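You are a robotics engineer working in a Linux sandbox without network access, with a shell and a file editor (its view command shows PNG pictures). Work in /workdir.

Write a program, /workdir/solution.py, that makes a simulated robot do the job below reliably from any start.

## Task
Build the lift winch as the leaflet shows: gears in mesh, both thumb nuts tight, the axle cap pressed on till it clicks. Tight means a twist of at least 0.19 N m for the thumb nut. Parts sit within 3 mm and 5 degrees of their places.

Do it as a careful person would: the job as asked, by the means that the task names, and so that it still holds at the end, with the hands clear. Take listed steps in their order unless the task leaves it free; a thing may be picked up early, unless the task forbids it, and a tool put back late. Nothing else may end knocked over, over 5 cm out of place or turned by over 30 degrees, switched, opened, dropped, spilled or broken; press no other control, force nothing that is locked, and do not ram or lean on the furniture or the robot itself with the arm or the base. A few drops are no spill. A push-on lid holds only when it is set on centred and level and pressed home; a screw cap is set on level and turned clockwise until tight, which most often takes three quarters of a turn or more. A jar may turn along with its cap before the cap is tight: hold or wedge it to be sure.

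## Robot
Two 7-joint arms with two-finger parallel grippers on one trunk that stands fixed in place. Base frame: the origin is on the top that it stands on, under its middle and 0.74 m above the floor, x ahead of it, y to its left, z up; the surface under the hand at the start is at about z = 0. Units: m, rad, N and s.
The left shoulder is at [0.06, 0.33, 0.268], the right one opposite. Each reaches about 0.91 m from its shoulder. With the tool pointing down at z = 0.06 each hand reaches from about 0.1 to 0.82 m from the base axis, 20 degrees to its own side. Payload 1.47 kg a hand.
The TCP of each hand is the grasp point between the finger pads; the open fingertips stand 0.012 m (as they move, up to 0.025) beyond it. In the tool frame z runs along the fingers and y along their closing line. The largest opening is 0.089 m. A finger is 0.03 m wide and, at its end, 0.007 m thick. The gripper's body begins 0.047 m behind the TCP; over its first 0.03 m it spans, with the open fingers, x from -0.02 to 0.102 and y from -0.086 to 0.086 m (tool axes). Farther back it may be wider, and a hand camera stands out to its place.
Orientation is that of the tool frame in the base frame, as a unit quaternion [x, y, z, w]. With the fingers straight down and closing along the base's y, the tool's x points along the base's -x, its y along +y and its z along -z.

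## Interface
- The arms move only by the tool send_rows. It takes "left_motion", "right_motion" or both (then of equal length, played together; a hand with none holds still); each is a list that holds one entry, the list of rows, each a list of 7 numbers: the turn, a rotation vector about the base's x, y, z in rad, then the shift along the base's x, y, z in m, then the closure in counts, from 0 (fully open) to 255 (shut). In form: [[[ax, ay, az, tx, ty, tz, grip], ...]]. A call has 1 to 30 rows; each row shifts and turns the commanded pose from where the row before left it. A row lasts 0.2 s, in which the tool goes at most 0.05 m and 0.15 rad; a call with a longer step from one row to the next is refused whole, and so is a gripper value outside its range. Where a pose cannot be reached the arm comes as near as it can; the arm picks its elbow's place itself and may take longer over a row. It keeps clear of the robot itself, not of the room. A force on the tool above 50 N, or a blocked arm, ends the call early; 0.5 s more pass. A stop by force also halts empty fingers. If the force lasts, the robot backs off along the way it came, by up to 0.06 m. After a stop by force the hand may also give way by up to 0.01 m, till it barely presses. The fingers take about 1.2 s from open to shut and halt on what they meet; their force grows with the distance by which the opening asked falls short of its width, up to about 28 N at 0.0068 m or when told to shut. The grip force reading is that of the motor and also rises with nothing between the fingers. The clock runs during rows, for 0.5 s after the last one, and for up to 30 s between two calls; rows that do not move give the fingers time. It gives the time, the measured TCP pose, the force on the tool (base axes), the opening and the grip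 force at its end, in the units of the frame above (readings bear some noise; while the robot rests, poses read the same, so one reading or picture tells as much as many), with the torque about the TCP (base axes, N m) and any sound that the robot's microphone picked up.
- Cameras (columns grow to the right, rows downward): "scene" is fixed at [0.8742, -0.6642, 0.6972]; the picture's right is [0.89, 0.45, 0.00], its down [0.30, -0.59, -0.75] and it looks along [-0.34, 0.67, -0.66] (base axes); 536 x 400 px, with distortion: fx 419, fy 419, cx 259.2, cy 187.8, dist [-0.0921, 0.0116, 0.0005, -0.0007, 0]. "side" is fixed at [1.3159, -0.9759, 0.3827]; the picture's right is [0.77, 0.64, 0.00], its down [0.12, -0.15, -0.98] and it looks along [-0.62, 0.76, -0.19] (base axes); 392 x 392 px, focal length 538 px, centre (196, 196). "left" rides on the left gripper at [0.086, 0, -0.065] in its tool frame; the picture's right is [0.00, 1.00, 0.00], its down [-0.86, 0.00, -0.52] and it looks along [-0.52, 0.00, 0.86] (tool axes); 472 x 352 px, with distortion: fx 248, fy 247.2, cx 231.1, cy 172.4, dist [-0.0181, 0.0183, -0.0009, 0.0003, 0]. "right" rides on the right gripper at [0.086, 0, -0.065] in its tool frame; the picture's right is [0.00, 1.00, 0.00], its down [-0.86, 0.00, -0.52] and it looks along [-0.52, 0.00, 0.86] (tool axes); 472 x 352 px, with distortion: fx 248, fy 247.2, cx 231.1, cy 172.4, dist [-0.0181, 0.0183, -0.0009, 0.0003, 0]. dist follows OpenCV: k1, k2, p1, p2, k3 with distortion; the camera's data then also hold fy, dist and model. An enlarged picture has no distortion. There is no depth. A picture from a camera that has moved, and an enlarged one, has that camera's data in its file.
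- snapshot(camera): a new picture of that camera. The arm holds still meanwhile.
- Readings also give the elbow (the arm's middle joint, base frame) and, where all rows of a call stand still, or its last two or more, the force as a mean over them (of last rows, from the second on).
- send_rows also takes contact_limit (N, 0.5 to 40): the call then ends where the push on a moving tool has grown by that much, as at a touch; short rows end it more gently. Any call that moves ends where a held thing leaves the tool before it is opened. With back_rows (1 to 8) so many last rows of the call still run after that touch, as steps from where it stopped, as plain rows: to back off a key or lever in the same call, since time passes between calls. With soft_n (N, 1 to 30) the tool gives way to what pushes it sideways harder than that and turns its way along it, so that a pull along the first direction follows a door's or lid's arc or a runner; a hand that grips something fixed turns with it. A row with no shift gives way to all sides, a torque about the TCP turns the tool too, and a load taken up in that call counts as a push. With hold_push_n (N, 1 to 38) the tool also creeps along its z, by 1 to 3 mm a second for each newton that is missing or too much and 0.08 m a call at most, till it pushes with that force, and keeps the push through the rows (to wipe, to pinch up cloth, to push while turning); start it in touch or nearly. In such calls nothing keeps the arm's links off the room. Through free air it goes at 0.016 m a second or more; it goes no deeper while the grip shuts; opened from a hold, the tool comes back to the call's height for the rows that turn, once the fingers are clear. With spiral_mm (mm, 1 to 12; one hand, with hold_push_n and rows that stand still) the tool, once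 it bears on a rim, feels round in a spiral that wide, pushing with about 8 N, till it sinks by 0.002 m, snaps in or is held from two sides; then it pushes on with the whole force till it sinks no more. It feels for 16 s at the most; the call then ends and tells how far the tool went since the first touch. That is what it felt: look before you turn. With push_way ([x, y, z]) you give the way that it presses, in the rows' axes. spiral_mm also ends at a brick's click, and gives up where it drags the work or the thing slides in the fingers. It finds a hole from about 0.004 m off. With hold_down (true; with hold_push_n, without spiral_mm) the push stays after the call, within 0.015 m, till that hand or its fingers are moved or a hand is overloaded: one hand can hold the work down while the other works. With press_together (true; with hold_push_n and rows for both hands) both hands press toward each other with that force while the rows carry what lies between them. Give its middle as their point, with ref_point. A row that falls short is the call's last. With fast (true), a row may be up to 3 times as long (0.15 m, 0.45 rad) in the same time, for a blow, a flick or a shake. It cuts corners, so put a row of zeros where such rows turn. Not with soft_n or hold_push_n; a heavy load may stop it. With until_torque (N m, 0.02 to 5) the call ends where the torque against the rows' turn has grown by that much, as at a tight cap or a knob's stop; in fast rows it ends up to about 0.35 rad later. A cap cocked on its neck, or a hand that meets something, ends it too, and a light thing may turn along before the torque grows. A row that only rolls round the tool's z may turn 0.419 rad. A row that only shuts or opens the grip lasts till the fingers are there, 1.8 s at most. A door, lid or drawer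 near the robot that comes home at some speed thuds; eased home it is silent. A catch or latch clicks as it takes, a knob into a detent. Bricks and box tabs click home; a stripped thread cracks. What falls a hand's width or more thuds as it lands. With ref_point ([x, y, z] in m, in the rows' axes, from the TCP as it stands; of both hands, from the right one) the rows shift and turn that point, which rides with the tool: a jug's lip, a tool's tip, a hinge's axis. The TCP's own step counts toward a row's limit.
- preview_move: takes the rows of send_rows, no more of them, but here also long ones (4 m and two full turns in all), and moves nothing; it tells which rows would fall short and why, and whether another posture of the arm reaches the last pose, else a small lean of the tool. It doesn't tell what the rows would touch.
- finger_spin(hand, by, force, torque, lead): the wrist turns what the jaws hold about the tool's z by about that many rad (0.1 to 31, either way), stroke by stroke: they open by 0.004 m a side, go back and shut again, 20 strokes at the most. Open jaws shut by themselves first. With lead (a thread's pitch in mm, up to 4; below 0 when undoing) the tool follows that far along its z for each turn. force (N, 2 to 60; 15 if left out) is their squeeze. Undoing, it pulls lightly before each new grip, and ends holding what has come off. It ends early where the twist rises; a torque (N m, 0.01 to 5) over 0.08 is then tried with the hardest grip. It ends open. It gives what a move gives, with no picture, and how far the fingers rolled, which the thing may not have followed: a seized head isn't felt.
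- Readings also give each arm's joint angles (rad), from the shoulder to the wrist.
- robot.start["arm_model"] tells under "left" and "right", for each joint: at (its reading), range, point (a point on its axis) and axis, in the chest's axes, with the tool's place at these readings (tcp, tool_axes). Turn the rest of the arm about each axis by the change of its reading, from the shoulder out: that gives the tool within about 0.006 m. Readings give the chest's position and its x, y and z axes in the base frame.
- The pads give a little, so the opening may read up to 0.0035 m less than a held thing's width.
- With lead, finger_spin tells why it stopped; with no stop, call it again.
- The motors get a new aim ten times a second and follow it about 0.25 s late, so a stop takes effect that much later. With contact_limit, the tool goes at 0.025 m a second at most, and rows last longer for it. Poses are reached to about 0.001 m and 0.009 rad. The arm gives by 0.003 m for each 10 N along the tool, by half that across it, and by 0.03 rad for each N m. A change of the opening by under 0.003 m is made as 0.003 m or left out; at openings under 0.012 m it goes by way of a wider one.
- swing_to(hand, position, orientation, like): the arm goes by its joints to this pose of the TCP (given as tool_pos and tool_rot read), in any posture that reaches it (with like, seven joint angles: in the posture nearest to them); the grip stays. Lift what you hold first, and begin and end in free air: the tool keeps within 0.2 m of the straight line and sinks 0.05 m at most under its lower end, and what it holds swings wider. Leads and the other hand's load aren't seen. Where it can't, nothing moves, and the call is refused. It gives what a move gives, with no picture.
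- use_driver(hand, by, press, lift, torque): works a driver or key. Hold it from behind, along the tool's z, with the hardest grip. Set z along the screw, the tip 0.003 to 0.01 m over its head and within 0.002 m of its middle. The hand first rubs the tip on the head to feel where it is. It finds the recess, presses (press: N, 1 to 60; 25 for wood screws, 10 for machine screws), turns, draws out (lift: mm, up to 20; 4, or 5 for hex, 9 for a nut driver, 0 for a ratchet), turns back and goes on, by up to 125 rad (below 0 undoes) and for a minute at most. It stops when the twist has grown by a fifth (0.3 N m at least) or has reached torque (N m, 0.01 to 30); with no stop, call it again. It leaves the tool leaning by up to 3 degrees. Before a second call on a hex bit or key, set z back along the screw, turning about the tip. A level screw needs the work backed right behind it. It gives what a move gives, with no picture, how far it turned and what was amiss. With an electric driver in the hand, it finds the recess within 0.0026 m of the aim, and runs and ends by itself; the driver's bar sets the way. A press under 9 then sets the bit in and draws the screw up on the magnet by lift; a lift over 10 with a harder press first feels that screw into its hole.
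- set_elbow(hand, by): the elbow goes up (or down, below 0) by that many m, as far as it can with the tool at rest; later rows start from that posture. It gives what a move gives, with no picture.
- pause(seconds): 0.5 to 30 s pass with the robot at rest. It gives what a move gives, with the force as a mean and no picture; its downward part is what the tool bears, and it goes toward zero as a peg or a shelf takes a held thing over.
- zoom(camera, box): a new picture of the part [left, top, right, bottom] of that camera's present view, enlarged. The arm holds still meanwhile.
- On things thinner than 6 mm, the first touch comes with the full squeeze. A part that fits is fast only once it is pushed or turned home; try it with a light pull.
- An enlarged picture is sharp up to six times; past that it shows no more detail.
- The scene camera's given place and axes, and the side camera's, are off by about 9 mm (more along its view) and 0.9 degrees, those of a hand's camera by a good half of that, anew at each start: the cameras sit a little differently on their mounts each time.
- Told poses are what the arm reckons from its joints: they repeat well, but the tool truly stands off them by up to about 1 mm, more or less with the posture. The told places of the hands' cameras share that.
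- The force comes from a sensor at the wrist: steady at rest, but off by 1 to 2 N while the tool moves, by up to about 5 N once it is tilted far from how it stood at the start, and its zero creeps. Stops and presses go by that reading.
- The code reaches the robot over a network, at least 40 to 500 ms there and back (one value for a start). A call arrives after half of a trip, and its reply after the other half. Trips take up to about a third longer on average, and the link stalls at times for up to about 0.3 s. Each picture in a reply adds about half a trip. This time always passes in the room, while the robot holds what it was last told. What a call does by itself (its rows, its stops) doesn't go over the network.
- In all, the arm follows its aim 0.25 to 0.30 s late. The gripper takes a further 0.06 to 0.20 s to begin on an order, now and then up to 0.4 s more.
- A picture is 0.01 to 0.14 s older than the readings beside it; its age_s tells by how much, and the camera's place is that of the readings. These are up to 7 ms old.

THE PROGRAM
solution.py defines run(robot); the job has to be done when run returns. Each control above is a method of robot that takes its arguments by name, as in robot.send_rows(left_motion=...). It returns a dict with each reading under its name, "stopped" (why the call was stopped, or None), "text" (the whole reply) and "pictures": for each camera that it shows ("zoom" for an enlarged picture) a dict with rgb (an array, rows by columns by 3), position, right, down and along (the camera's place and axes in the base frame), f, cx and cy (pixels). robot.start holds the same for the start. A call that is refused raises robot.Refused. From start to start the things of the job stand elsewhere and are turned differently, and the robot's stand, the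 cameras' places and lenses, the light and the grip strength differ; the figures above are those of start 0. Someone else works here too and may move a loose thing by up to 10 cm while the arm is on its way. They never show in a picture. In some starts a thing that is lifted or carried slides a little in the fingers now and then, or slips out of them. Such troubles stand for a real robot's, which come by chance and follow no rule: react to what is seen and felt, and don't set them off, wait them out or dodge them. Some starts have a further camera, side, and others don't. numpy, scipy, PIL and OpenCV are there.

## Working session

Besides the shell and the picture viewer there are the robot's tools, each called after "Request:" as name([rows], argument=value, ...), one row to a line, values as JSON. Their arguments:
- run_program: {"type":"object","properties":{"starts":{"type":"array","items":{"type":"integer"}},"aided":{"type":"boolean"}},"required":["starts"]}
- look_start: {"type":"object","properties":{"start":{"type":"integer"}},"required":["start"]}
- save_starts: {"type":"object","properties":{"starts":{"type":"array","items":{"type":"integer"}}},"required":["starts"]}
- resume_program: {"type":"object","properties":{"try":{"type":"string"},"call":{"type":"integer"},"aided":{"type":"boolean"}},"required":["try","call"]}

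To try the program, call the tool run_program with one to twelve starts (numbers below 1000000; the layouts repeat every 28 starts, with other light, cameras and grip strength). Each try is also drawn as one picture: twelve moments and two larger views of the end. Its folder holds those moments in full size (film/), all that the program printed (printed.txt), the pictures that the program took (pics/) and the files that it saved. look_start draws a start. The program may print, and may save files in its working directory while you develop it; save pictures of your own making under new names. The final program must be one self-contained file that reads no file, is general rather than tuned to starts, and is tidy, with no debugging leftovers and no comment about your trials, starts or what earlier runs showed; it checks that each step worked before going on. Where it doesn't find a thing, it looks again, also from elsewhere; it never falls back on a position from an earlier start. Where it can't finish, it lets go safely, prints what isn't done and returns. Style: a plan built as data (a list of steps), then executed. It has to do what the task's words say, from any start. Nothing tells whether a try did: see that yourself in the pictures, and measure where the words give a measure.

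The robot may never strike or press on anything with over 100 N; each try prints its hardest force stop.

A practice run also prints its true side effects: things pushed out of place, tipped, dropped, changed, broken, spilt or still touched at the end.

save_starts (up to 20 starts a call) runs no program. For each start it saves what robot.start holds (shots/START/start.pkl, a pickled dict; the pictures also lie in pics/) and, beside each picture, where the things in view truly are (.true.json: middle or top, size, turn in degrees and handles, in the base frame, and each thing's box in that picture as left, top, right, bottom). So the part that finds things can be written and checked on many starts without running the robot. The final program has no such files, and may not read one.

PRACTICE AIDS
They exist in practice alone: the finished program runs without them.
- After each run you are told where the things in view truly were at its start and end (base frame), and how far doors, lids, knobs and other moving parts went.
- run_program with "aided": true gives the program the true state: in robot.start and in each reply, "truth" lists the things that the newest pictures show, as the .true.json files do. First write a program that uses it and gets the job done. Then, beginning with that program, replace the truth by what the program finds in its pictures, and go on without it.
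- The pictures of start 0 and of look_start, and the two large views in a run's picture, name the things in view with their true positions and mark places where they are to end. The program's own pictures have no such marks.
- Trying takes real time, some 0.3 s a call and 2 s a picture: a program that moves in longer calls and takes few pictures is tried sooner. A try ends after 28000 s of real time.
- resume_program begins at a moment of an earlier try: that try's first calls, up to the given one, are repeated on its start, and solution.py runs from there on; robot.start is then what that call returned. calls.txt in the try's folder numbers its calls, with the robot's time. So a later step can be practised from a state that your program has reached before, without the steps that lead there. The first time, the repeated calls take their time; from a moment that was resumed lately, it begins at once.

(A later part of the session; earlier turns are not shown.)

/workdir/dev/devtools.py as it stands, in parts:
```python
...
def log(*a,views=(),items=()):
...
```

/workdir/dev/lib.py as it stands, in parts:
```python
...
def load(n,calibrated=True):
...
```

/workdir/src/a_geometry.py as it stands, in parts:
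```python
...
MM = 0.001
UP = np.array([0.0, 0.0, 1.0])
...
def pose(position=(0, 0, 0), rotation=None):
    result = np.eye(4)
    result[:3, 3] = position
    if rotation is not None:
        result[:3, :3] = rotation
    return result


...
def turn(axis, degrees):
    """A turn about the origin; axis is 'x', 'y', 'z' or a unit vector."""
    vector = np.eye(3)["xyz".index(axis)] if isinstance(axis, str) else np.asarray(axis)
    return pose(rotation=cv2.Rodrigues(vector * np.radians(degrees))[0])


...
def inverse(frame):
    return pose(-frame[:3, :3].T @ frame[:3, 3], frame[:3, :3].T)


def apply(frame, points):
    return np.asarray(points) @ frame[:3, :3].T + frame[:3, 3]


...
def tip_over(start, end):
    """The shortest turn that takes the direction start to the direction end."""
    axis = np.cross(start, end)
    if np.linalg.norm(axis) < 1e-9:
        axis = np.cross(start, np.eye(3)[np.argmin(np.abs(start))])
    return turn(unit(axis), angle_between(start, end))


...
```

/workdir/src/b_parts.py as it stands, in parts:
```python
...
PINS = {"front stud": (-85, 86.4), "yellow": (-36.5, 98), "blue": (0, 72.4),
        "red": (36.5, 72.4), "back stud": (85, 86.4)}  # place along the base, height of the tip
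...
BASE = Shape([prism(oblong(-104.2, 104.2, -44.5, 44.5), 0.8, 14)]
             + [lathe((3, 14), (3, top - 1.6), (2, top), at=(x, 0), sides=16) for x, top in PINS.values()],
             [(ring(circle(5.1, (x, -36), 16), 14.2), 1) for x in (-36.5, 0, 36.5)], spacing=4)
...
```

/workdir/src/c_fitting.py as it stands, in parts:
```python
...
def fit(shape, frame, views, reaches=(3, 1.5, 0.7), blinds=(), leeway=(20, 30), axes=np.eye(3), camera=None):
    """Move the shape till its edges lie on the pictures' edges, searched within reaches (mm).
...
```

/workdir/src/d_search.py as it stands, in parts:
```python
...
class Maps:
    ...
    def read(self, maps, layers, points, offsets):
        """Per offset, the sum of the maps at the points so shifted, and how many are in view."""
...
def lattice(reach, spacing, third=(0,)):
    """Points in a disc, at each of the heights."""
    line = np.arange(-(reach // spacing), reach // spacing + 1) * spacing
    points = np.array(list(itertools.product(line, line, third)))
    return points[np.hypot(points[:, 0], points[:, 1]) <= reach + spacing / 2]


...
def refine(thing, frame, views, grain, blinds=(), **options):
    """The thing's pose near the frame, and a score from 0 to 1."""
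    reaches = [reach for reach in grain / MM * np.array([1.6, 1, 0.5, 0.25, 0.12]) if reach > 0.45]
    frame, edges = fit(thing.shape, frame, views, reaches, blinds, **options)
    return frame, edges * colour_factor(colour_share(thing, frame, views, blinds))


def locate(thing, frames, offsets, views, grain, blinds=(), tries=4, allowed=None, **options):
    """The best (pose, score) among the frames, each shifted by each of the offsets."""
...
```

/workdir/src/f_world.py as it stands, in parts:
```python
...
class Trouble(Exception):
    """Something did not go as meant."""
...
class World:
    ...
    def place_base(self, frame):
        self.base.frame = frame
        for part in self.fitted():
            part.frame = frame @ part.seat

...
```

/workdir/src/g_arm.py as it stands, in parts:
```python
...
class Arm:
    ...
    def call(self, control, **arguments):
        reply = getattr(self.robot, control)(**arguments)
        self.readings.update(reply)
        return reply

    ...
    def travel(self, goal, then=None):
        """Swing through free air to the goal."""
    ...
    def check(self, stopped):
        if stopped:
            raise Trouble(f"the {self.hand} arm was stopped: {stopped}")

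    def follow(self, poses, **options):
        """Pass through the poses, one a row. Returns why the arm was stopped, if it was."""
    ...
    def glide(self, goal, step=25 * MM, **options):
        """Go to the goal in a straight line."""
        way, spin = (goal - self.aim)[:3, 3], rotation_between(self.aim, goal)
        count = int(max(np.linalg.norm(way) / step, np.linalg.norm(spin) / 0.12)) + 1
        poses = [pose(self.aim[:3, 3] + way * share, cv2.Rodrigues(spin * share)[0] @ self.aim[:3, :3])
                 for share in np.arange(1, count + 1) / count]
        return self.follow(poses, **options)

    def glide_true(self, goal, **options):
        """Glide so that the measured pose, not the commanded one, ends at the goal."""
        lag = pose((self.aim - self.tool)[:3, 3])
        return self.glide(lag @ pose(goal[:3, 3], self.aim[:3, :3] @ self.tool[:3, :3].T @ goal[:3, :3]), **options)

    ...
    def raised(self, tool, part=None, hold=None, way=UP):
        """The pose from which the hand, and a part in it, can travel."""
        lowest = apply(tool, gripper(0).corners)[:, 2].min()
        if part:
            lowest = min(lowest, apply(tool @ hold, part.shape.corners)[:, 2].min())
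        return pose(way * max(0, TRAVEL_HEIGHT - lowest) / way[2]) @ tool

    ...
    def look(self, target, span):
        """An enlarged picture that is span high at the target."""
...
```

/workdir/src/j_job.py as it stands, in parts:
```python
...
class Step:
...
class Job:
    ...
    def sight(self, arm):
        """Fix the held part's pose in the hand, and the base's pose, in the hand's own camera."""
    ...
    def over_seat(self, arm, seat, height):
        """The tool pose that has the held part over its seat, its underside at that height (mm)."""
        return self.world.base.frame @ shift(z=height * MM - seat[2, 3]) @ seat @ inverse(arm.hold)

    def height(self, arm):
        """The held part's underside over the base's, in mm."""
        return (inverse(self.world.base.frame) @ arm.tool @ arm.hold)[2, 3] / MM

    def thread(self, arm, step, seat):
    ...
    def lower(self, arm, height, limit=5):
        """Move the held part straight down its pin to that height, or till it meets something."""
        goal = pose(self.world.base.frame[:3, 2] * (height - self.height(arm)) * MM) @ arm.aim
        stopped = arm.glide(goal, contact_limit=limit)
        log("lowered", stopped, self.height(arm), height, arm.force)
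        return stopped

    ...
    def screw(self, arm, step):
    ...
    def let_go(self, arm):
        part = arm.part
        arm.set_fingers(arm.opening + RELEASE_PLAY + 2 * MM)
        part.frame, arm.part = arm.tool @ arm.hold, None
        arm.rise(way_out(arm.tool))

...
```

```bash
cd /workdir && cat src/j_job.py src/k_plan.py dev/devtools.py dev/run_aided.py dev/build.py dev/lib.py dev/t_big.py dev/mont.py
```

```text
# --------------------------------------------------------------------------------------
# The job
# --------------------------------------------------------------------------------------

@dataclass
class Step:
    part: str
    pin: str
    seat: float  # the height of the part's underside over the base's, in mm
    seating: str = "slide"  # the Job method that brings it home
    sweep: tuple = ()  # the turns that the hand may make there
    turns: tuple = (0,)  # how it may be turned against the base

    def __str__(self):
        return f"{self.part} on the {self.pin}"


class Job:
    def __init__(self, robot):
        self.world, self.readings = World(), dict(robot.start)
        self.arms = [Arm(robot, self.readings, self.world, hand) for hand in ("right", "left")]
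        self.arms[0].other, self.arms[1].other = self.arms[1], self.arms[0]

    def calibrate(self, arm):
        base, views = self.world.base, []
        for yaw, lean, distance in ((250, 31, 0.27), (180, 20, 0.27), (90, 31, 0.27), (20, 45, 0.29), (20, 12, 0.27)):
            try:
                arm.travel(arm.facing(base.middle, arm.side * yaw, lean, distance))
            except Trouble as trouble:
                print(trouble)
                continue
            views.append(arm.look(base.middle, 0.2))
        frame, score = fit(BASE, base.frame, views, (14, 10, 7, 5, 3, 1.5, 0.7), camera=arm.camera)
        self.world.place_base(frame)
        log("calibrated", arm.hand, len(views), score, frame, arm.camera.correction)

    def engage(self, arm):
        arm.other.park()

    def inspect(self, arm, part, hover):
        """Look closely at a loose part, from aside and then from the hover pose."""
        views = []
        for yaw in (90, -90, 180):
            try:
                arm.travel(arm.facing(part.middle, heading(-hover[:3, 0]) + yaw, 30, 0.24))
            except Trouble:
                continue
            views.append(arm.look(part.middle, 0.09 + part.shape.radius))
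            break
        arm.travel(hover)
        views.append(arm.look(part.middle, 0.09 + part.shape.radius))
        before = part.frame
        part.frame, score = self.refit(part, views)
        log("inspected", part.name, score, inverse(before) @ part.frame, views=views, items=[(part.shape, part.frame)])
        return score

    def refit(self, part, views):
        best = None
        for degrees in np.arange(0, part.kind.period or 1, 30)[:1 if part.kind.period == 360 else None]:
            found = fit(part.shape, part.frame @ turn("z", degrees), views, (4, 2, 1, 0.6), self.world.blinds([part]))
            best = found if best is None or found[1] > best[1] else best
        frame = best[0]
        if angle_between(frame[:3, 2], UP) < 3:
            middle = pose(apply(frame, part.shape.middle))
            frame = middle @ tip_over(frame[:3, 2], UP) @ inverse(middle) @ frame
            return fit(part.shape, frame, views, (1, 0.6), self.world.blinds([part]), (5, (0.01, 0.01, 10)))
        return best

    def seat_of(self, step, degrees=0.0):
        return shift(PINS[step.pin][0] * MM * (step.part != "top plate"), 0, step.seat * MM) @ turn("z", degrees)

    def plan(self, part, step, arms):
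        goals = [self.world.base.frame @ self.seat_of(step, degrees) for degrees in step.turns]
        transfers = [plan_transfer(arm, part, goals, (0,), step.sweep, step.seating == "screw") for arm in arms]
        transfers = [transfer for transfer in transfers if transfer]
        return min(transfers, key=lambda transfer: transfer.cost, default=None)

    def pick(self, part, transfer):
        arm, tool, width = transfer.arm, transfer.pick, transfer.grasp.width
        way = way_out(tool)
        arm.travel(arm.raised(tool, way=way), tool)
        arm.set_fingers(width + APPROACH_PLAY)
        arm.check(arm.glide(pose(way * (8 * MM + part.shape.radius)) @ tool))
        arm.check(arm.glide_true(pose(way * 6 * MM) @ tool, contact_limit=4))
        arm.check(arm.glide_true(tool, contact_limit=4))
        hold = inverse(arm.tool) @ transfer.source
        arm.set_fingers(0)
        log("gripped", part.name, arm.opening, width, inverse(tool) @ arm.tool, arm.force)
        if not width - 4.5 * MM < arm.opening < width + 2 * MM:
            raise Trouble(f"the fingers did not close on the {part.name}")
        planned = inverse(transfer.pick) @ transfer.source
        hold[:3, :3] = planned[:3, :3]
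        hold[1, 3] = planned[1, 3]
        arm.part, arm.hold, part.frame = part, hold, None
        arm.rise()

    def sight(self, arm):
        """Fix the held part's pose in the hand, and the base's pose, in the hand's own camera."""
        part, base = arm.part, self.world.base
        frame = arm.tool @ arm.hold
        view = arm.look(apply(frame, part.shape.middle / 2), 0.03 + 2 * part.shape.radius)
        held, score = fit(part.shape, frame, [view], (3, 1.5, 0.7, 0.4),
                          leeway=((3, 1, 0.1), (0.05, 0.2, 5)), axes=arm.tool[:3, :3])
        loose, loose_score = fit(part.shape, frame, [view], (3, 1.5, 0.7, 0.4),
                                 leeway=((5, 1, 5), (0.05, 10, 5)), axes=arm.tool[:3, :3])
        log("in hand", score, inverse(arm.tool) @ held @ inverse(arm.hold), loose_score,
            inverse(arm.tool) @ loose @ inverse(arm.hold), views=[view], items=[(part.shape, held)])
        arm.hold = inverse(arm.tool) @ held
        view = arm.look(base.middle, 0.16)
        blinds = self.world.blinds([base]) + [(part.shape.bulk, held)]
        frame, score = fit(BASE, base.frame, [view], (4, 2, 1, 0.6), blinds, ((10, 10, 0.05), (0.01, 0.01, 5)))
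        log("base", score, inverse(base.frame) @ frame, views=[view], items=[(BASE, frame, blinds)])
        self.world.place_base(frame)

    def over_seat(self, arm, seat, height):
        """The tool pose that has the held part over its seat, its underside at that height (mm)."""
        return self.world.base.frame @ shift(z=height * MM - seat[2, 3]) @ seat @ inverse(arm.hold)

    def height(self, arm):
        """The held part's underside over the base's, in mm."""
        return (inverse(self.world.base.frame) @ arm.tool @ arm.hold)[2, 3] / MM

    def thread(self, arm, step, seat):
        tip = PINS[step.pin][1]
        hover = self.over_seat(arm, seat, tip + 14)
        arm.travel(arm.raised(hover, arm.part, arm.hold), self.over_seat(arm, seat, step.seat))
        arm.check(arm.glide(hover))
        self.sight(arm)
        arm.check(arm.glide_true(self.over_seat(arm, seat, tip + 6), contact_limit=3))
        log("above", inverse(self.over_seat(arm, seat, tip + 6)) @ arm.tool)
        arm.check(arm.glide_true(self.over_seat(arm, seat, tip + 1.5), contact_limit=3))
        log("above", inverse(self.over_seat(arm, seat, tip + 1.5)) @ arm.tool)
        stopped = arm.glide_true(self.over_seat(arm, seat, max(tip - 7, step.seat)), contact_limit=4)
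        log("entered", stopped, self.height(arm) - tip, arm.force)
        if stopped and self.height(arm) > tip - 2:
            stopped = arm.follow([arm.aim] * 5, hold_push_n=6, spiral_mm=4)
            log("spiral", stopped, self.height(arm) - tip, arm.force, self.readings["text"][:400])

    def lower(self, arm, height, limit=5):
        """Move the held part straight down its pin to that height, or till it meets something."""
        goal = pose(self.world.base.frame[:3, 2] * (height - self.height(arm)) * MM) @ arm.aim
        stopped = arm.glide(goal, contact_limit=limit)
        log("lowered", stopped, self.height(arm), height, arm.force)
        return stopped

    def slide(self, arm, step):
        self.lower(arm, step.seat - 3)

    def mesh(self, arm, step):
        for degrees in (0, *np.diff((0, *step.sweep))):
            if degrees:
                self.lower(arm, self.height(arm) + 3)
                arm.twist(arm.aim @ arm.hold, degrees)
            self.lower(arm, step.seat - 3)
            if self.height(arm) < step.seat + 2:
                return

    def key(self, arm, step):
        self.lower(arm, step.seat - 3)
        if self.height(arm) > step.seat + 2:
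            for degrees in np.diff((0, *step.sweep)):
                stopped = arm.twist(arm.aim @ arm.hold, degrees, step=3, hold_push_n=3)
                log("twisted", stopped, self.height(arm), arm.force)
                if self.height(arm) < step.seat + 2:
                    break
            self.lower(arm, step.seat - 3)

    def screw(self, arm, step):
        self.lower(arm, step.seat - 3)
        for _ in range(4):
            reply = arm.call("finger_spin", hand=arm.hand, by=31, force=20, torque=0.3, lead=1.0)
            arm.aim = arm.tool
            log("spun", reply["stopped"], self.height(arm), reply["text"][:500])
            if reply["stopped"]:
                break

    def press(self, arm, step):
        self.lower(arm, step.seat - 3)
        arm.follow([arm.aim] * 12, hold_push_n=30)
        log("pressed", self.height(arm), arm.force, self.readings["text"])

    def let_go(self, arm):
        part = arm.part
        arm.set_fingers(arm.opening + RELEASE_PLAY + 2 * MM)
        part.frame, arm.part = arm.tool @ arm.hold, None
        arm.rise(way_out(arm.tool))

    def verify(self, arm, part):
        base = self.world.base
        view = arm.look(base.middle, 0.18)
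        blinds = self.world.blinds([base])
        frame, score = fit(BASE, base.frame, [view], (4, 2, 1, 0.6), blinds, ((10, 10, 0.05), (0.01, 0.01, 5)))
        log("base after", score, inverse(base.frame) @ frame)
        self.world.place_base(frame)
        blinds = self.world.blinds([part])
        frame, score = fit(part.shape, part.frame, [view], (3, 1.5, 0.7), blinds, ((0.1, 0.1, 5), (0.01, 0.01, 20)))
        log("verified", score, inverse(part.frame) @ frame, views=[view], items=[(part.shape, frame, blinds)])

    def carry_out(self, step):
        loose = [part for part in self.world.parts if part.name == step.part and part.seat is None]
        part = loose[0]
        transfer = self.plan(part, step, self.arms)
        arm = transfer.arm
        self.engage(arm)
        self.inspect(arm, part, arm.raised(transfer.pick))
        transfer = self.plan(part, step, [arm])
        log("plan", step, arm.hand, transfer.cost, transfer.grasp.tool, transfer.pick, transfer.place)
        seat = inverse(self.world.base.frame) @ transfer.place @ inverse(transfer.pick) @ transfer.source
        self.pick(part, transfer)
        self.thread(arm, step, seat)
        getattr(self, step.seating)(arm, step)
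        reached = inverse(self.world.base.frame) @ arm.tool @ arm.hold
        log("reached", reached)
        self.let_go(arm)
        part.seat = self.seat_of(step, heading(reached[:3, 0]))
        self.world.place_base(self.world.base.frame)
        self.verify(arm, part)


PLAN = [
    Step("double gear", "blue", 14),
    Step("brass collar", "red", 14),
    Step("drive pinion", "yellow", 14, "mesh", (15, -8, 8)),
    Step("drum gear", "red", 26, "mesh", (7.5, -4, 4)),
    Step("string drum", "red", 36, "key", (50, -50)),
    Step("white spacer", "blue", 36),
    Step("black pillar", "front stud", 14),
    Step("black pillar", "back stud", 14),
    Step("top plate", "yellow", 65),
    Step("thumb nut", "front stud", 73, "screw"),
    Step("thumb nut", "back stud", 73, "screw"),
    Step("winch crank", "yellow", 75, "key", (20, -20), (-90,)),
    Step("axle cap", "yellow", 87, "press"),
]
# dev-only helpers, appended to the sources by build.py
import pickle as _pk, time as _tm, os as _os
np.set_printoptions(precision=2,suppress=True,linewidth=200)
_N=[0]; _JOB=[None]; _T0=_tm.time()
def _v6(T): return '['+' '.join(f'{x:.1f}' for x in np.r_[T[:3,3]*1000,np.degrees(Rotation.from_matrix(T[:3,:3]).as_rotvec())])+']'
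def _overlay(view,items):
    im=view.rgb.copy()
    for k,it in enumerate(items):
        if it[1] is None: continue
        _,px,_=seen_edges(it[0],it[1],view,it[2] if len(it)>2 else ())
        for p in px: cv2.circle(im,(int(p[0]*16),int(p[1]*16)),12,[(0,255,0),(255,0,255),(0,255,255)][k%3],-1,cv2.LINE_AA,4)
    return im
def log(*a,views=(),items=()):
    out=[]
    for x in a:
        if isinstance(x,np.ndarray) and x.shape==(4,4): out.append(_v6(x))
        elif isinstance(x,(float,np.floating)): out.append(f'{x:.4g}')
        else: out.append(str(x).replace('\n',' | '))
    if views:
        _os.makedirs('dbg',exist_ok=True); _N[0]+=1
        for k,v in enumerate(views): cv2.imwrite(f'dbg/{_N[0]:03d}_{k}_{str(a[0]).replace(" ","_")}.jpg',_overlay(v,items)[...,::-1],[1,88])
        out.append(f'#{_N[0]}')
    j=_JOB[0]
    with open('log.txt','a') as f: print(f'{j.readings["time"]:.0f}s c{_CALLS[0]}' if j else '',*out,file=f)
_CALLS=[0]
class Counted:
    def __init__(s,r): s._r=r; s.start=r.start; s.Refused=r.Refused
    def __getattr__(s,k):
        f=getattr(s._r,k)
        def g(**kw):
            _CALLS[0]+=1
            return f(**kw)
        return g
def seed_truth(job,truth):
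    w=job.world; used=[]
    for t in truth:
        F=pose(t['centre'])@turn('z',t['yaw'])
        if t['name']=='winch leaflet': w.leaflet.frame=pose((*t['centre'][:2],0))@turn('z',t['yaw']-90)@shift(x=.0965)
        elif t['name']=='winch project board': w.board.frame=pose((*t['centre'][:2],0))@turn('z',t['yaw']-90)
        elif t['name']=='winch base': w.base.frame=F@shift(z=-.049)
        else:
            p=[p for p in w.parts if p.name==t['name'] and p not in used][0]; used.append(p)
            p.frame=F@pose(-p.shape.bulk.middle)
    w.bin.frame=shift(.327,-.42,0)
def save_state(job,name):
    w=job.world
    _pk.dump(dict(things=[(t.frame,t.seat) for t in [w.base,w.board,w.leaflet,w.bin,*w.parts]],pegs=[p.frame for p in w.pegs],
        arms=[(a.camera.correction,a.mount,a.counts,a.aim) for a in job.arms],calls=_CALLS[0],start=_START[0],extra={k:v for k,v in vars(job).items() if k in('white',)}),open(name,'wb'))
_START=[None]
def load_state(robot,name):
    S=_pk.load(open(name,'rb')); _START[0]=S['start']; _CALLS[0]=S['calls']
    now=robot.start; robot.start=S['start']
    job=Job(robot); job.readings.update({k:v for k,v in now.items() if k!='pictures'}); w=job.world
    for t,(f,s) in zip([w.base,w.board,w.leaflet,w.bin,*w.parts],S['things']): t.frame,t.seat=f,s
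    w.pegs=[Thing('peg',PEG,'wood',frame=f) for f in S['pegs']]
    for a,(c,m,n,aim) in zip(job.arms,S['arms']): a.camera.correction,a.mount,a.counts,a.aim=c,m,n,aim
    vars(job).update(S['extra'])
    return job
RESUME=None; LAST=99
def run(robot):
    robot=Counted(robot)
    if RESUME:
        job=load_state(robot,f'/workdir/runs/{RESUME[0]}/state{RESUME[1]}.pkl'); _JOB[0]=job; first=RESUME[1]
    else:
        _START[0]=dict(robot.start)
        job=Job(robot); _JOB[0]=job; seed_truth(job,robot.start['truth']); first=0
        for arm in job.arms[::-1]:
            job.engage(arm); job.calibrate(arm)
    for k,step in enumerate(PLAN):
        if k<first or k>LAST: continue
        save_state(job,f'state{k}.pkl'); log('=====',k,step)
        job.carry_out(step)
    print('real',_tm.time()-_T0)
import glob,sys
src=''.join(open(f).read() for f in sorted(glob.glob('/workdir/src/*.py')))
tail=open('/workdir/dev/devtools.py').read()+open('/workdir/dev/'+sys.argv[1]).read()
for a in sys.argv[2:]: tail+='\n'+a+'\n'
compile(src+tail,'solution.py','exec')
open('/workdir/solution.py','w').write(src+tail)
import glob as _g
for _f in sorted(_g.glob('/workdir/src/*.py')):
    exec(compile(open(_f).read(),_f,'exec'))
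import pickle
np.set_printoptions(precision=4,suppress=True,linewidth=160)
from mont import mont
def overlay(view,items,up=2,crop=None):
    im=cv2.resize(view.rgb,None,fx=up,fy=up,interpolation=cv2.INTER_CUBIC)
    for k,it in enumerate(items):
        shape,frame=it[:2]
        _,px,_=seen_edges(shape,frame,view,it[2] if len(it)>2 else ())
        for p in (px+0.5)*up-0.5: cv2.circle(im,(int(p[0]*16),int(p[1]*16)),16,[(0,255,0),(255,0,255),(0,255,255)][k%3],-1,cv2.LINE_AA,4)
    return im
def vec6(T): return np.r_[T[:3,3]*1000,np.degrees(Rotation.from_matrix(T[:3,:3]).as_rotvec())]
def tune(build,params,groups,names=None,rounds=3,span=(2.0,0.8,0.3),reach=(1.5,.7,.5),camera=None,leeway=(20,30)):
    """groups: list of [frame, views]; scans each parameter for the best edge support"""
    def score(sh,tol):
        t=[]
        for g in groups:
            for v in g[1]:
                m=Matches(sh,g[0],v,tol*2.5*MM,())
                if len(m.points): t.append(m.errors(g[0],max(tol*MM*m.scale,.8))[1])
        return np.concatenate(t).mean()
    for r in range(rounds):
        for g in groups: g[0],s=fit(build(**params),g[0],g[1],reach,camera=camera,leeway=leeway)
        for k in names or params:
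            xs=params[k]+np.linspace(-1,1,9)*span[r]
            ss=np.array([score(build(**{**params,k:x}),max(span[r]/3,.2)) for x in xs])
            i=ss.argmax(); w=np.maximum(ss-(ss.max()-0.3*(ss.max()-ss.min())),0)+1e-12*(np.arange(9)==4)
            params[k]=float((xs*w).sum()/w.sum())
        print({k:round(v,2) for k,v in params.items()},round(s,3),flush=True)
    return params
TT=pickle.load(open('/workdir/truth.pkl','rb'))
def truth(n,name): return [t for t in TT[n] if t['name']==name]
def logdir(n): return f'/workdir/runs/{"008" if n==6 else "009"}_start{n}'
SETS=[0,2,3,4,5,6,8,9,10,11,12,13]
def load(n,calibrated=True):
    import os
    L=pickle.load(open(logdir(n)+'/log.pkl','rb'))
    cams={h:Camera() for h in('left','right')}
    P=[l for l in L if l['tag']=='pano']
    pan=[View(stitch([l['pic'] for l in P[i:i+6]]),cams[P[i]['cam']]) for i in range(0,len(P),6)]
    cal={h:[View(l['pic'],cams[h]) for l in L if l['tag']=='cal' and l['cam']==h] for h in cams}
    f=f'/workdir/dev/cal{n}.pkl'
    if calibrated:
        c=pickle.load(open(f,'rb'))
        for h in cams: cams[h].correction=c[h]
    return cams,pan,cal
def pic(run,k,cam=None):
    import json,glob
    f=glob.glob(f'/workdir/runs/{run}/pics/{k:03d}_*.png')[0]
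    d=json.load(open(f[:-4]+'.json')); d['rgb']=cv2.imread(f)[...,::-1].copy()
    return d
from lib import *
exec(open('devtools.py').read())
import time
ims=[]
for n in range(14):
    s=pickle.load(open(f'/workdir/shots/{n}/start.pkl','rb'))
    v=View(s['pictures']['scene'],Camera())
    class J: world=World()
    seed_truth(J,TT[n]); w=J.world; items=[]; msg=''
    for th,centre,reach,yaws,grain in ((w.board,(.5,0,0),.2,np.arange(-30,31,3),.012),(w.leaflet,(.3,0,0),.25,np.arange(-36,37,3),.012)):
        t0=time.time()
        f,sc=locate(th,[pose(centre)@turn('z',y) for y in yaws],lattice(reach,grain),[v],grain,leeway=((30,30,.1),(.01,.01,10)))
        msg+=f'{th.name} {_v6(inverse(th.frame)@f)} {sc:.2f} {time.time()-t0:.1f}s  '; items.append((th.shape,f)); th.found=f
    th=w.base; t0=time.time()
    res=[locate(th,[w.board.found@shift(0,y,.012)@turn('z',a) for a in np.arange(0,360,6)],lattice(.16,.006),[v],.006,leeway=((30,30,.1),(.01,.01,10))) for y in (-.2,0,.2)]
    f,sc=max(res,key=lambda r:r[1]); items.append((th.shape,f))
    print(n,msg,_v6(inverse(th.frame)@f),np.round([r[1] for r in res],2),round(time.time()-t0,1))
    ims.append(overlay(v,items,up=1))
mont(ims[:12],'/workdir/pics/m.png',4,.85)
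import sys, glob
from PIL import Image, ImageDraw
def mont(files,out,cols=3,scale=1.0):
    ims=[Image.open(f).convert('RGB') if isinstance(f,str) else Image.fromarray(f) for f in files]
    w=int(max(i.width for i in ims)*scale); h=int(max(i.height for i in ims)*scale)
    rows=(len(ims)+cols-1)//cols
    W=Image.new('RGB',(w*cols,h*rows))
    for k,im in enumerate(ims):
        if scale!=1: im=im.resize((int(im.width*scale),int(im.height*scale)),Image.LANCZOS)
        d=ImageDraw.Draw(im); lab=files[k].split('/')[-1][:-4] if isinstance(files[k],str) else str(k)
        d.rectangle([0,0,7*len(lab),11],fill=(0,0,0)); d.text((1,0),lab,fill=(255,255,0))
        W.paste(im,(w*(k%cols),h*(k//cols)))
    W.save(out)
if __name__=='__main__':
    mont(sys.argv[4:],'/workdir/pics/'+sys.argv[1]+'.png',int(sys.argv[2]),float(sys.argv[3]))
```

```bash
cd /workdir && cat runs/011_start1/log.txt | cut -c1-220 && python - <<'E'
import pickle
s=pickle.load(open('shots/1/start.pkl','rb'))
print([k for k in s]); print(s['text'][:1500] if 'text' in s else '')
E
tail -5 runs/012_start1/calls.txt | cut -c1-600
```

```text
16s c11 calibrated left 5 0.595 [465.0 -69.4 12.3 0.1 0.1 89.8] [-1.7 -3.2 1.4 -0.1 -0.5 0.1]
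30s c22 calibrated right 5 0.6241 [464.9 -70.2 11.6 -0.0 0.0 89.4] [5.4 1.5 11.6 -0.2 0.1 0.4]
30s c22 ===== 0 double gear on the blue
49s c26 inspected double gear 0.4589 [0.1 0.3 -1.0 0.0 0.0 2.7] #1
49s c26 plan double gear on the blue right 0.465 [-0.0 0.0 38.2 0.0 180.0 0.0] [448.3 -270.8 49.3 -51.6 -172.4 -0.0] [464.9 -70.1 63.8 126.7 -127.9 0.0]
56s c32 gripped double gear 0.0276 0.0276 [-0.5 0.6 -0.7 0.1 0.1 0.0] [0.4 0.1 0.4]
65s c36 in hand 0.4396 [0.3 1.0 0.0 0.0 0.0 0.2] 0.4587 [-0.3 1.0 0.7 0.0 -0.4 -0.1] #2
65s c37 base 0.7038 [0.5 0.6 0.0 0.0 -0.0 0.1] #3
66s c38 above [0.3 -0.2 -0.7 -0.3 0.1 0.2]
66s c39 above [-0.1 1.1 0.5 0.1 -0.2 -0.4]
67s c40 entered None -6.685 [-0.2  0.1 -0.6]
70s c41 lowered stopped in row 3 (right hand): the force on the tool changed by as much as was asked; the commanded pose now lies on the row's line, as far along as the tool got 13.72 11 [-0.5  0.1  0.1]
70s c41 reached [0.0 -0.3 13.7 -0.3 0.1 -0.1]
73s c44 base after 0.7331 [0.1 -0.0 0.0 -0.0 0.0 -0.0]
73s c44 verified 0.3524 [-0.0 -0.0 -0.1 0.0 0.0 -1.0] #4
73s c44 ===== 1 brass collar on the red
94s c48 inspected brass collar 0.6254 [-0.4 -0.8 -0.7 -0.0 0.0 -0.1] #5
94s c48 plan brass collar on the red right 3.3 [-7.5 0.0 30.3 0.0 180.0 0.0] [659.5 -12.1 41.5 -40.7 -175.3 -0.0] [464.7 -25.6 55.9 127.8 126.7 -0.0]
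106s c54 gripped brass collar 0.0149 0.016 [0.4 -0.2 -0.2 -0.5 0.4 -0.1] [ 0.1 -0.1 -0.1]
111s c58 in hand 0.7656 [-3.0 -0.1 -0.0 -0.0 -0.0 0.2] 0.8473 [-1.4 -0.1 -0.8 -0.0 -1.5 0.1] #6
111s c59 base 0.7171 [-0.3 -0.6 -0.0 0.0 -0.0 0.0] #7
112s c60 above [-0.5 -0.1 0.3 0.1 0.1 0.1]
113s c61 above [0.6 -0.2 0.3 -0.2 -0.2 0.1]
114s c62 entered stopped in row 1 (right hand): the force on the tool changed by as much as was asked; the commanded pose now lies on the row's line, as far along as the tool got -2.728 [-0.2 -0.1  0.2]
115s c63 lowered stopped in row 1 (right hand): the force on the tool changed by as much as was asked; the commanded pose now lies on the row's line, as far along as the tool got 69.37 11 [ 0.   0.  -0.5]
115s c63 reached [36.8 0.1 69.4 0.0 0.3 104.9]
117s c66 base after 0.6259 [-0.1 -0.2 0.0 -0.0 -0.0 -0.1]
117s c66 verified 0.0848 [-0.0 0.0 2.0 0.0 -0.0 -0.2] #8
117s c66 ===== 2 drive pinion on the yellow
129s c70 inspected drive pinion 0.6131 [0.2 0.1 -0.8 -0.0 -0.0 -2.1] #9
129s c70 plan drive pinion on the yellow right 0.6812 [-0.0 0.0 62.5 0.0 180.0 0.0] [577.0 -316.2 74.2 -167.5 -65.8 0.0] [464.8 -106.5 88.1 126.7 -127.9 0.0]
136s c76 gripped drive pinion 0.0139 0.014 [-0.2 -0.3 -0.2 0.3 -0.0 -0.0] [-0.1 -0.2 -0.3]
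143s c80 in hand 0.5202 [-1.2 1.0 -0.0 -0.0 0.0 -1.3] 0.5053 [-1.1 1.0 -0.2 -0.0 0.3 -1.4] #10
143s c81 base 0.7278 [0.5 0.5 0.0 -0.0 0.0 0.1] #11
144s c82 above [0.5 0.1 -0.1 -0.1 -0.1 -0.2]
145s c83 above [0.3 0.2 -0.4 0.3 0.3 0.5]
146s c84 entered None -7.503 [ 0.3 -0.1 -0.3]
150s c85 lowered stopped in row 4 (right hand): the force on the tool changed by as much as was asked; the commanded pose now lies on the row's line, as far along as the tool got 13.8 11 [-0.2 -0.5  0.5]
150s c85 reached [-35.4 -0.2 13.8 0.0 -0.1 0.0]
152s c88 base after 0.7044 [-0.1 0.1 0.0 -0.0 0.0 -0.0]
152s c88 verified 0.4951 [-0.0 -0.0 0.3 -0.0 -0.0 0.6] #12
152s c88 ===== 3 drum gear on the red
163s c92 inspected drum gear 0.6489 [0.4 0.3 -0.6 0.0 -0.0 -2.4] #13
163s c92 plan drum gear on the red right 2.471 [-0.0 0.0 27.3 0.0 180.0 0.0] [664.2 -293.5 38.6 -89.1 -156.4 -0.0] [465.0 -33.1 64.9 126.7 -127.8 0.0]
174s c98 gripped drum gear 0.0516 0.0516 [-0.2 -0.1 -0.5 0.0 -0.0 0.1] [-0.4  0.  -0.4]
182s c102 in hand 0.1095 [0.8 0.2 -0.0 -0.0 -0.0 0.9] 0.1529 [2.2 0.0 0.6 -0.0 -8.5 0.6] #14
182s c103 base 0.67 [0.4 0.7 0.0 -0.0 -0.0 -0.0] #15
183s c104 above [0.1 -0.2 -0.0 0.1 0.1 0.3]
184s c105 above [0.4 0.2 0.5 -0.1 -0.3 -0.1]
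185s c106 entered None -7.258 [ 0.2  0.1 -0.5]
186s c107 lowered stopped in row 1 (right hand): the force on the tool changed by as much as was asked; the commanded pose now lies on the row's line, as far along as the tool got 58.14 23 [-0.1 -0.5  0.5]
187s c108 lowered None 61.14 61.14 [ 0.  -0.1 -0.4]
189s c110 lowered stopped in row 1 (right hand): the force on the tool changed by as much as was asked; the commanded pose now lies on the row's line, as far along as the tool got 57.94 23 [0.1 0.  0.4]
190s c111 lowered None 61.04 60.94 [ 0.4 -0.3 -0.6]
192s c113 lowered stopped in row 1 (right hand): the force on the tool changed by as much as was asked; the commanded pose now lies on the row's line, as far along as the tool got 57.94 23 [-0.2 -0.6  0.4]
193s c114 lowered None 60.94 60.94 [-0.1  0.1 -0.7]
195s c116 lowered stopped in row 1 (right hand): the force on the tool changed by as much as was asked; the commanded pose now lies on the row's line, as far along as the tool got 57.74 23 [0.4 0.3 0.4]
195s c116 reached [37.5 0.4 57.7 -0.1 -0.2 94.0]
197s c119 base after 0.7323 [-0.4 -0.1 0.0 -0.0 -0.0 -0.0]
197s c119 verified 0.07933 [0.0 -0.0 -1.4 0.0 -0.0 -1.9] #16
197s c119 ===== 4 string drum on the red
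206s c123 inspected string drum 0.7421 [-0.4 0.0 0.9 0.0 0.0 -0.2] #17
206s c123 plan string drum on the red right 0.3164 [-0.0 0.0 29.4 0.0 180.0 0.0] [486.4 -426.2 30.3 132.9 121.4 -0.0] [464.4 -33.2 77.1 127.9 126.7 -0.0]
213s c129 gripped string drum 0.0396 0.04 [0.5 0.1 -0.1 0.0 0.2 -0.1] [-0.4  0.1  0. ]
219s c133 in hand 0.5761 [1.3 0.4 0.1 -0.0 -0.1 0.3] 0.6788 [0.7 0.3 0.8 0.0 -0.1 0.8] #18
219s c134 base 0.6757 [-0.4 -1.2 0.0 -0.0 0.0 0.0] #19
220s c135 above [-0.1 0.3 0.2 -0.1 -0.2 0.2]
221s c136 above [0.5 -0.1 -0.1 0.3 0.2 -0.3]
222s c137 entered None -6.841 [-0.3  0.  -0.2]
224s c138 lowered None 33.16 33 [-0.2  0.1 -0.2]
224s c138 reached [36.7 -0.0 33.2 0.1 0.2 74.8]
227s c141 base after 0.6939 [-0.1 -0.1 0.0 -0.0 -0.0 -0.0]
227s c141 verified 0.2005 [0.0 -0.0 -2.4 -0.0 0.0 1.0] #20
['stopped', 'text', 'time', 'left_tool_pos', 'left_tool_rot', 'left_ft_force', 'left_ft_torque', 'left_gripper_width', 'left_gripper_force', 'left_joint angles', 'left_elbow', 'right_tool_pos', 'right_tool_rot', 'right_ft_force', 'right_ft_torque', 'right_gripper_width', 'right_gripper_force', 'right_joint angles', 'right_elbow', 'chest position', 'chest axes', 'pictures', 'arm_model']
time: 0.0
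left_tool_pos: [0.4015, 0.2297, 0.3017]
left_tool_rot: [-0.001, 1.0, 0.0, 0.001]
left_ft_force: [0.0, 0.0, 0.0]
left_ft_torque: [0.0, 0.0, 0.0]
left_gripper_width: 0.0888
left_gripper_force: 0.0
left_joint angles: [1.428, -0.721, -0.836, 2.204, -0.515, 1.484, -2.358]
left_elbow: [0.0741, 0.5009, 0.5111]
right_tool_pos: [0.3768, -0.1081, 0.3377]
right_tool_rot: [-0.001, 1.0, -0.001, 0.0]
right_ft_force: [0.0, 0.0, 0.0]
right_ft_torque: [0.0, 0.0, 0.0]
right_gripper_width: 0.0888
right_gripper_force: 0.1
right_joint angles: [0.991, -0.33, -0.316, 2.042, -0.103, 1.417, -2.435]
right_elbow: [0.048, -0.3791, 0.5611]
chest position: [-0.0001, -0.0001, 0.2681]
chest axes: [[1.0, 0.0004, 0.0], [-0.0004, 1.0, 0.0], [0.0, 0.0, 1.0]]
168 245.2 s send_rows
169 262.3 s send_rows
170 263.2 s send_rows
171 263.3 s zoom
172 263.3 s zoom
```

```bash
cd /workdir && python - <<'E'
import re
s=open('src/j_job.py').read()
a=s.index('    def sight(self, arm):'); b=s.index('    def over_seat(')
s=s[:a]+'''    def sight_part(self, arm):
        """Fix the held part's pose in the hand."""
        part, tool = arm.part, arm.tool
        frame = tool @ arm.hold
        view = arm.look(apply(frame, part.shape.middle / 2), 0.045 + 2 * part.shape.radius)
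        near = dict(leeway=((3, 1, 1), (0.05, 3, 5)), axes=tool[:3, :3])
        far = dict(leeway=((8, 1, 8), (0.05, 10, 5)), axes=tool[:3, :3])
        held, score = refine(part, frame, [view], 2 * MM, **near)
        middle = pose(apply(frame, part.shape.middle))
        frames = [middle @ turn(tool[:3, 1], pitch) @ inverse(middle) @ frame for pitch in range(-40, 41, 10)]
        offsets = lattice(20 * MM, 1.5 * MM)[:, (0, 2, 1)] @ tool[:3, :3].T
        slid, slid_score = locate(part, frames, offsets, [view], 1.5 * MM, tries=6, **far)
        log("in hand", score, inverse(tool) @ held @ inverse(arm.hold), slid_score,
            inverse(tool) @ slid @ inverse(arm.hold), views=[view], items=[(part.shape, held), (part.shape, slid)])
        if slid_score > 1.25 * score:
            held = slid
        arm.hold = inverse(tool) @ held

    def sight_base(self, arm):
        base = self.world.base
        view = arm.look(base.middle, 0.16)
        blinds = self.world.blinds([base]) + ([(arm.part.shape.bulk, arm.tool @ arm.hold)] if arm.part else [])
        frame, score = fit(BASE, base.frame, [view], (4, 2, 1, 0.6), blinds, ((10, 10, 0.05), (0.01, 0.01, 5)))
        log("base", score, inverse(base.frame) @ frame, views=[view], items=[(BASE, frame, blinds)])
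        self.world.place_base(frame)

'''+s[b:]
a=s.index('    def thread(self'); b=s.index('    def lower(')
s=s[:a]+'''    def thread(self, arm, step, seat):
        tip = step.tip or PINS[step.pin][1]
        hover = self.over_seat(arm, seat, PINS[step.pin][1] + 16)
        arm.travel(arm.raised(hover, arm.part, arm.hold), self.over_seat(arm, seat, step.seat))
        arm.check(arm.glide(hover))
        self.sight_part(arm)
        self.sight_base(arm)
        arm.check(arm.glide_true(self.over_seat(arm, seat, PINS[step.pin][1] + 6), contact_limit=3))
        aimed = self.over_seat(arm, seat, tip) @ arm.hold
        hunch = Hunch(aimed, arm.tool, step.holes)
        for _ in range(14):
            change = hunch.best()
            arm.glide_true(change @ self.over_seat(arm, seat, tip + 2.5), contact_limit=3)
            stopped = arm.glide_true(change @ self.over_seat(arm, seat, tip - step.entry - 3), contact_limit=5)
            log("touch", inverse(aimed) @ change @ aimed, inverse(aimed) @ arm.tool @ arm.hold, bool(stopped), arm.force)
            if self.height(arm) < tip - step.entry:
                return
            hunch.missed(arm.tool @ arm.hold)
            self.lower(arm, self.height(arm) + 3, None)
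        raise Trouble("no entry")

'''+s[b:]
s=s.replace('''        stopped = arm.glide(goal, contact_limit=limit)
''','''        stopped = arm.glide(goal, **({"contact_limit": limit} if limit else {}))
''').replace('log("lowered", stopped,','log("lowered", bool(stopped),')
s=s.replace('''    turns: tuple = (0,)  # how it may be turned against the base
''','''    turns: tuple = (0,)  # how it may be turned against the base
    holes: tuple = (0,)  # the places along the part where pins have to enter
    tip: float = 0
    entry: float = 5
''')
s=s.replace('''class Job:''','''class Hunch:
    """Guesses at how far a held part's true way onto its pins lies from the aimed pose."""

    CAPTURE = 1.15 * MM

    def __init__(self, aimed, tool, holes):
        random = np.random.default_rng(0)
        errors = random.standard_t(4, (900, 3)) * (1.1 * MM, 0.7 * MM, 0.3 * (len(holes) > 1))
        errors[0] = 0
        level = tip_over(tool[:3, 2], -UP)[:3, :3] @ tool[:3, :3]
        centre = pose(aimed[:3, 3])
        self.changes = [pose(level @ (x, y, 0)) @ centre @ turn("z", yaw) @ inverse(centre) for x, y, yaw in errors]
        self.holes = np.outer(holes, (MM, 0, 0))
        self.places = np.array([apply(change @ aimed, self.holes)[:, :2] for change in self.changes])
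        self.weights = np.ones(len(errors))

    def enters(self, places):
        off = np.linalg.norm(self.places - places, axis=2).max(1)
        return 1 / (1 + (off / self.CAPTURE) ** 6)

    def best(self):
        return self.changes[np.argmax([self.enters(places) @ self.weights for places in self.places])]

    def missed(self, frame):
        self.weights *= 1 - 0.92 * self.enters(apply(frame, self.holes)[:, :2])


class Job:''')
a=s.index('    def screw(self'); b=s.index('    def let_go(')
s=s[:a]+'''    def screw(self, arm, step):
        for _ in range(4):
            reply = arm.call("finger_spin", hand=arm.hand, by=31, force=20, torque=0.3, lead=1.0)
            arm.aim = arm.tool
            log("spun", reply["stopped"], self.height(arm), reply["text"][:900])
            if reply["stopped"]:
                break

    def press(self, arm, step):
        arm.follow([arm.aim] * 12, hold_push_n=30)
        log("pressed", self.height(arm), arm.force, self.readings["text"])

'''+s[b:]
open('src/j_job.py','w').write(s)
p=open('src/k_plan.py').read()
p=p.replace('Step("top plate", "yellow", 65)','Step("top plate", "yellow", 65, holes=(-85, 85), tip=86.4)')
p=p.replace('73, "screw")','73, "screw", entry=1)').replace('87, "press")','87, "press", entry=1)')
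open('src/k_plan.py','w').write(p)
E
python dev/build.py run_aided.py LAST=8 "RESUME=('011_start1',1)"
```

```text
(no output)
```

Request:
resume_program(try="011_start1", call=44, aided=true)

```text
start 1: the program crashed; ended at 164 s after 40 calls; force stops 0; side effects: none; picture: runs/013_start1/film.png
truly, at the start (base frame, m): winch base middle [0.465, -0.07, 0.061], turned 90.0 degrees; double gear middle [0.448, -0.271, 0.023], turned -36.0 degrees; drive pinion middle [0.577, -0.316, 0.049], turned -135.0 degrees; brass collar middle [0.667, -0.016, 0.018], turned -101.0 degrees; drum gear middle [0.664, -0.294, 0.021], turned 33.0 degrees; string drum middle [0.486, -0.426, 0.014], turned 160.0 degrees; white spacer middle [0.647, 0.155, 0.026], turned -39.0 degrees; black pillar middle [0.42, 0.126, 0.038], turned 33.0 degrees; black pillar middle [0.429, 0.179, 0.038], turned -166.0 degrees; top plate middle [0.6, -0.07, 0.025], turned 90.0 degrees; winch crank middle [0.57, -0.255, 0.029], turned 77.0 degrees; thumb nut middle [0.57, 0.135, 0.018], turned -6.0 degrees; thumb nut middle [0.433, 0.251, 0.018], turned -19.0 degrees; axle cap middle [0.689, -0.171, 0.007], turned -126.0 degrees; winch leaflet middle [0.199, -0.004, 0.133], turned 85.0 degrees; winch project board middle [0.525, -0.07, 0.011], turned 90.0 degrees
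truly, at the end (base frame, m): winch base middle [0.465, -0.07, 0.061], turned 90.0 degrees; double gear middle [0.465, -0.07, 0.037], turned 87.0 degrees; drive pinion middle [0.505, -0.16, 0.063], turned 109.0 degrees; brass collar middle [0.465, -0.033, 0.032], turned -155.0 degrees; drum gear middle [0.664, -0.294, 0.021], turned 33.0 degrees; string drum middle [0.486, -0.426, 0.014], turned 160.0 degrees; white spacer middle [0.647, 0.155, 0.026], turned -39.0 degrees; black pillar middle [0.42, 0.126, 0.038], turned 33.0 degrees; black pillar middle [0.429, 0.179, 0.038], turned -166.0 degrees; top plate middle [0.6, -0.07, 0.025], turned 90.0 degrees; winch crank middle [0.57, -0.255, 0.029], turned 77.0 degrees; thumb nut middle [0.57, 0.135, 0.018], turned -6.0 degrees; thumb nut middle [0.433, 0.251, 0.018], turned -19.0 degrees; axle cap middle [0.689, -0.171, 0.007], turned -126.0 degrees; winch project board middle [0.525, -0.07, 0.011], turned 90.0 degrees; winch leaflet middle [0.199, -0.004, 0.133], turned 85.0 degrees
Traceback (most recent call last):
  File "solution.py", line 1569, in run
    job.carry_out(step)
    ~~~~~~~~~~~~~^^^^^^
  File "solution.py", line 1473, in carry_out
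    self.thread(arm, step, seat)
    ~~~~~~~~~~~^^^^^^^^^^^^^^^^^
  File "solution.py", line 1386, in thread
    arm.travel(arm.raised(hover, arm.part, arm.hold), self.over_seat(arm, seat, step.seat))
    ~~~~~~~~~~^^^^^^^^^^^^^^^^^^^^^^^^^^^^^^^^^^^^^^^^^^^^^^^^^^^^^^^^^^^^^^^^^^^^^^^^^^^^^
  File "solution.py", line 986, in travel
    return self.swing(goal, end)
           ~~~~~~~~~~^^^^^^^^^^^
  File "solution.py", line 996, in swing
    self.check(reply["stopped"])
    ~~~~~~~~~~^^^^^^^^^^^^^^^^^^
  File "solution.py", line 1000, in check
    raise Trouble(f"the {self.hand} arm was stopped: {stopped}")
<run_path>.Trouble: the right arm was stopped: stopped (right hand): the held thing left the tool; the commanded pose is now the measured one
```

```bash
cd /workdir && cat runs/013_start1/log.txt | cut -c1-220; tail -8 runs/013_start1/calls.txt; ls runs/013_start1 runs/013_start1/film
```

```text
73s c44 ===== 1 brass collar on the red
102s c48 inspected brass collar 0.7804 [-0.4 -1.1 0.9 0.0 0.0 -2.7] #1
102s c48 plan brass collar on the red right 3.19 [-7.5 0.0 29.0 0.0 180.0 0.0] [659.4 -11.8 41.9 44.6 174.4 0.0] [464.7 -25.6 54.6 127.8 126.7 -0.0]
120s c54 gripped brass collar 0.0149 0.016 [0.7 0.2 -0.5 -0.3 -0.2 0.0] [ 0.  -0.1 -0.1]
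125s c58 in hand 0.7206 [0.4 0.3 0.2 0.0 1.2 0.2] 0.8402 [-2.7 0.0 3.9 0.0 -1.4 0.1] #2
125s c59 base 0.6909 [-0.4 -0.9 0.0 -0.0 -0.0 -0.0] #3
128s c62 touch [-0.0 0.1 -0.0 0.0 0.0 0.0] [-0.4 -0.2 1.4 0.1 0.1 0.0] True [-0.1 -0.3  0.3]
129s c63 lowered False 76.92 76.82 [-0.2 -0.1 -0.6]
130s c65 touch [0.4 0.7 -0.0 0.0 0.0 0.0] [-0.0 0.7 1.0 -0.3 -0.3 -0.1] True [-0.3 -0.2  0.2]
131s c66 lowered False 76.6 76.38 [-0.2 -0.2 -0.4]
133s c68 touch [0.3 -1.2 0.0 0.0 0.0 0.0] [-0.1 -1.9 -7.7 0.1 0.0 0.0] False [0.4 2.9 0.2]
134s c69 lowered True 51.34 11 [ 0.8  1.3 -0.8]
134s c69 reached [38.5 0.5 51.3 0.2 0.1 104.9]
137s c72 base after 0.6426 [-0.2 -0.1 0.0 -0.0 -0.0 -0.0]
137s c72 verified 0.6435 [0.0 -0.0 0.0 0.0 -0.0 -2.7] #4
137s c72 ===== 2 drive pinion on the yellow
152s c76 inspected drive pinion 0.6821 [0.2 0.2 -0.7 -0.0 0.0 0.2] #5
152s c76 plan drive pinion on the yellow right 0.6812 [-0.0 0.0 62.5 0.0 180.0 0.0] [577.0 -316.3 74.3 -166.2 -69.2 0.0] [464.9 -106.8 88.1 126.7 -127.9 0.0]
159s c82 gripped drive pinion 0.0139 0.014 [0.4 -1.2 -0.5 -0.4 -0.2 0.0] [ 0.2 -0.1 -0.4]
77 152.7 s swing_to
78 153.5 s send_rows
79 154.4 s send_rows
80 156.6 s send_rows
81 157.4 s send_rows
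82 158.8 s send_rows
83 160.3 s send_rows
84 163.6 s swing_to
runs/013_start1:
calls.txt
dbg
film
film.png
log.txt
pics
printed.txt
solution.py
state1.pkl
state2.pkl

runs/013_start1/film:
00_73s.png
01_96s.png
02_102s.png
03_102s.png
04_114s.png
05_120s.png
06_127s.png
07_134s.png
08_149s.png
09_149s.png
10_157s.png
11_164s.png
```

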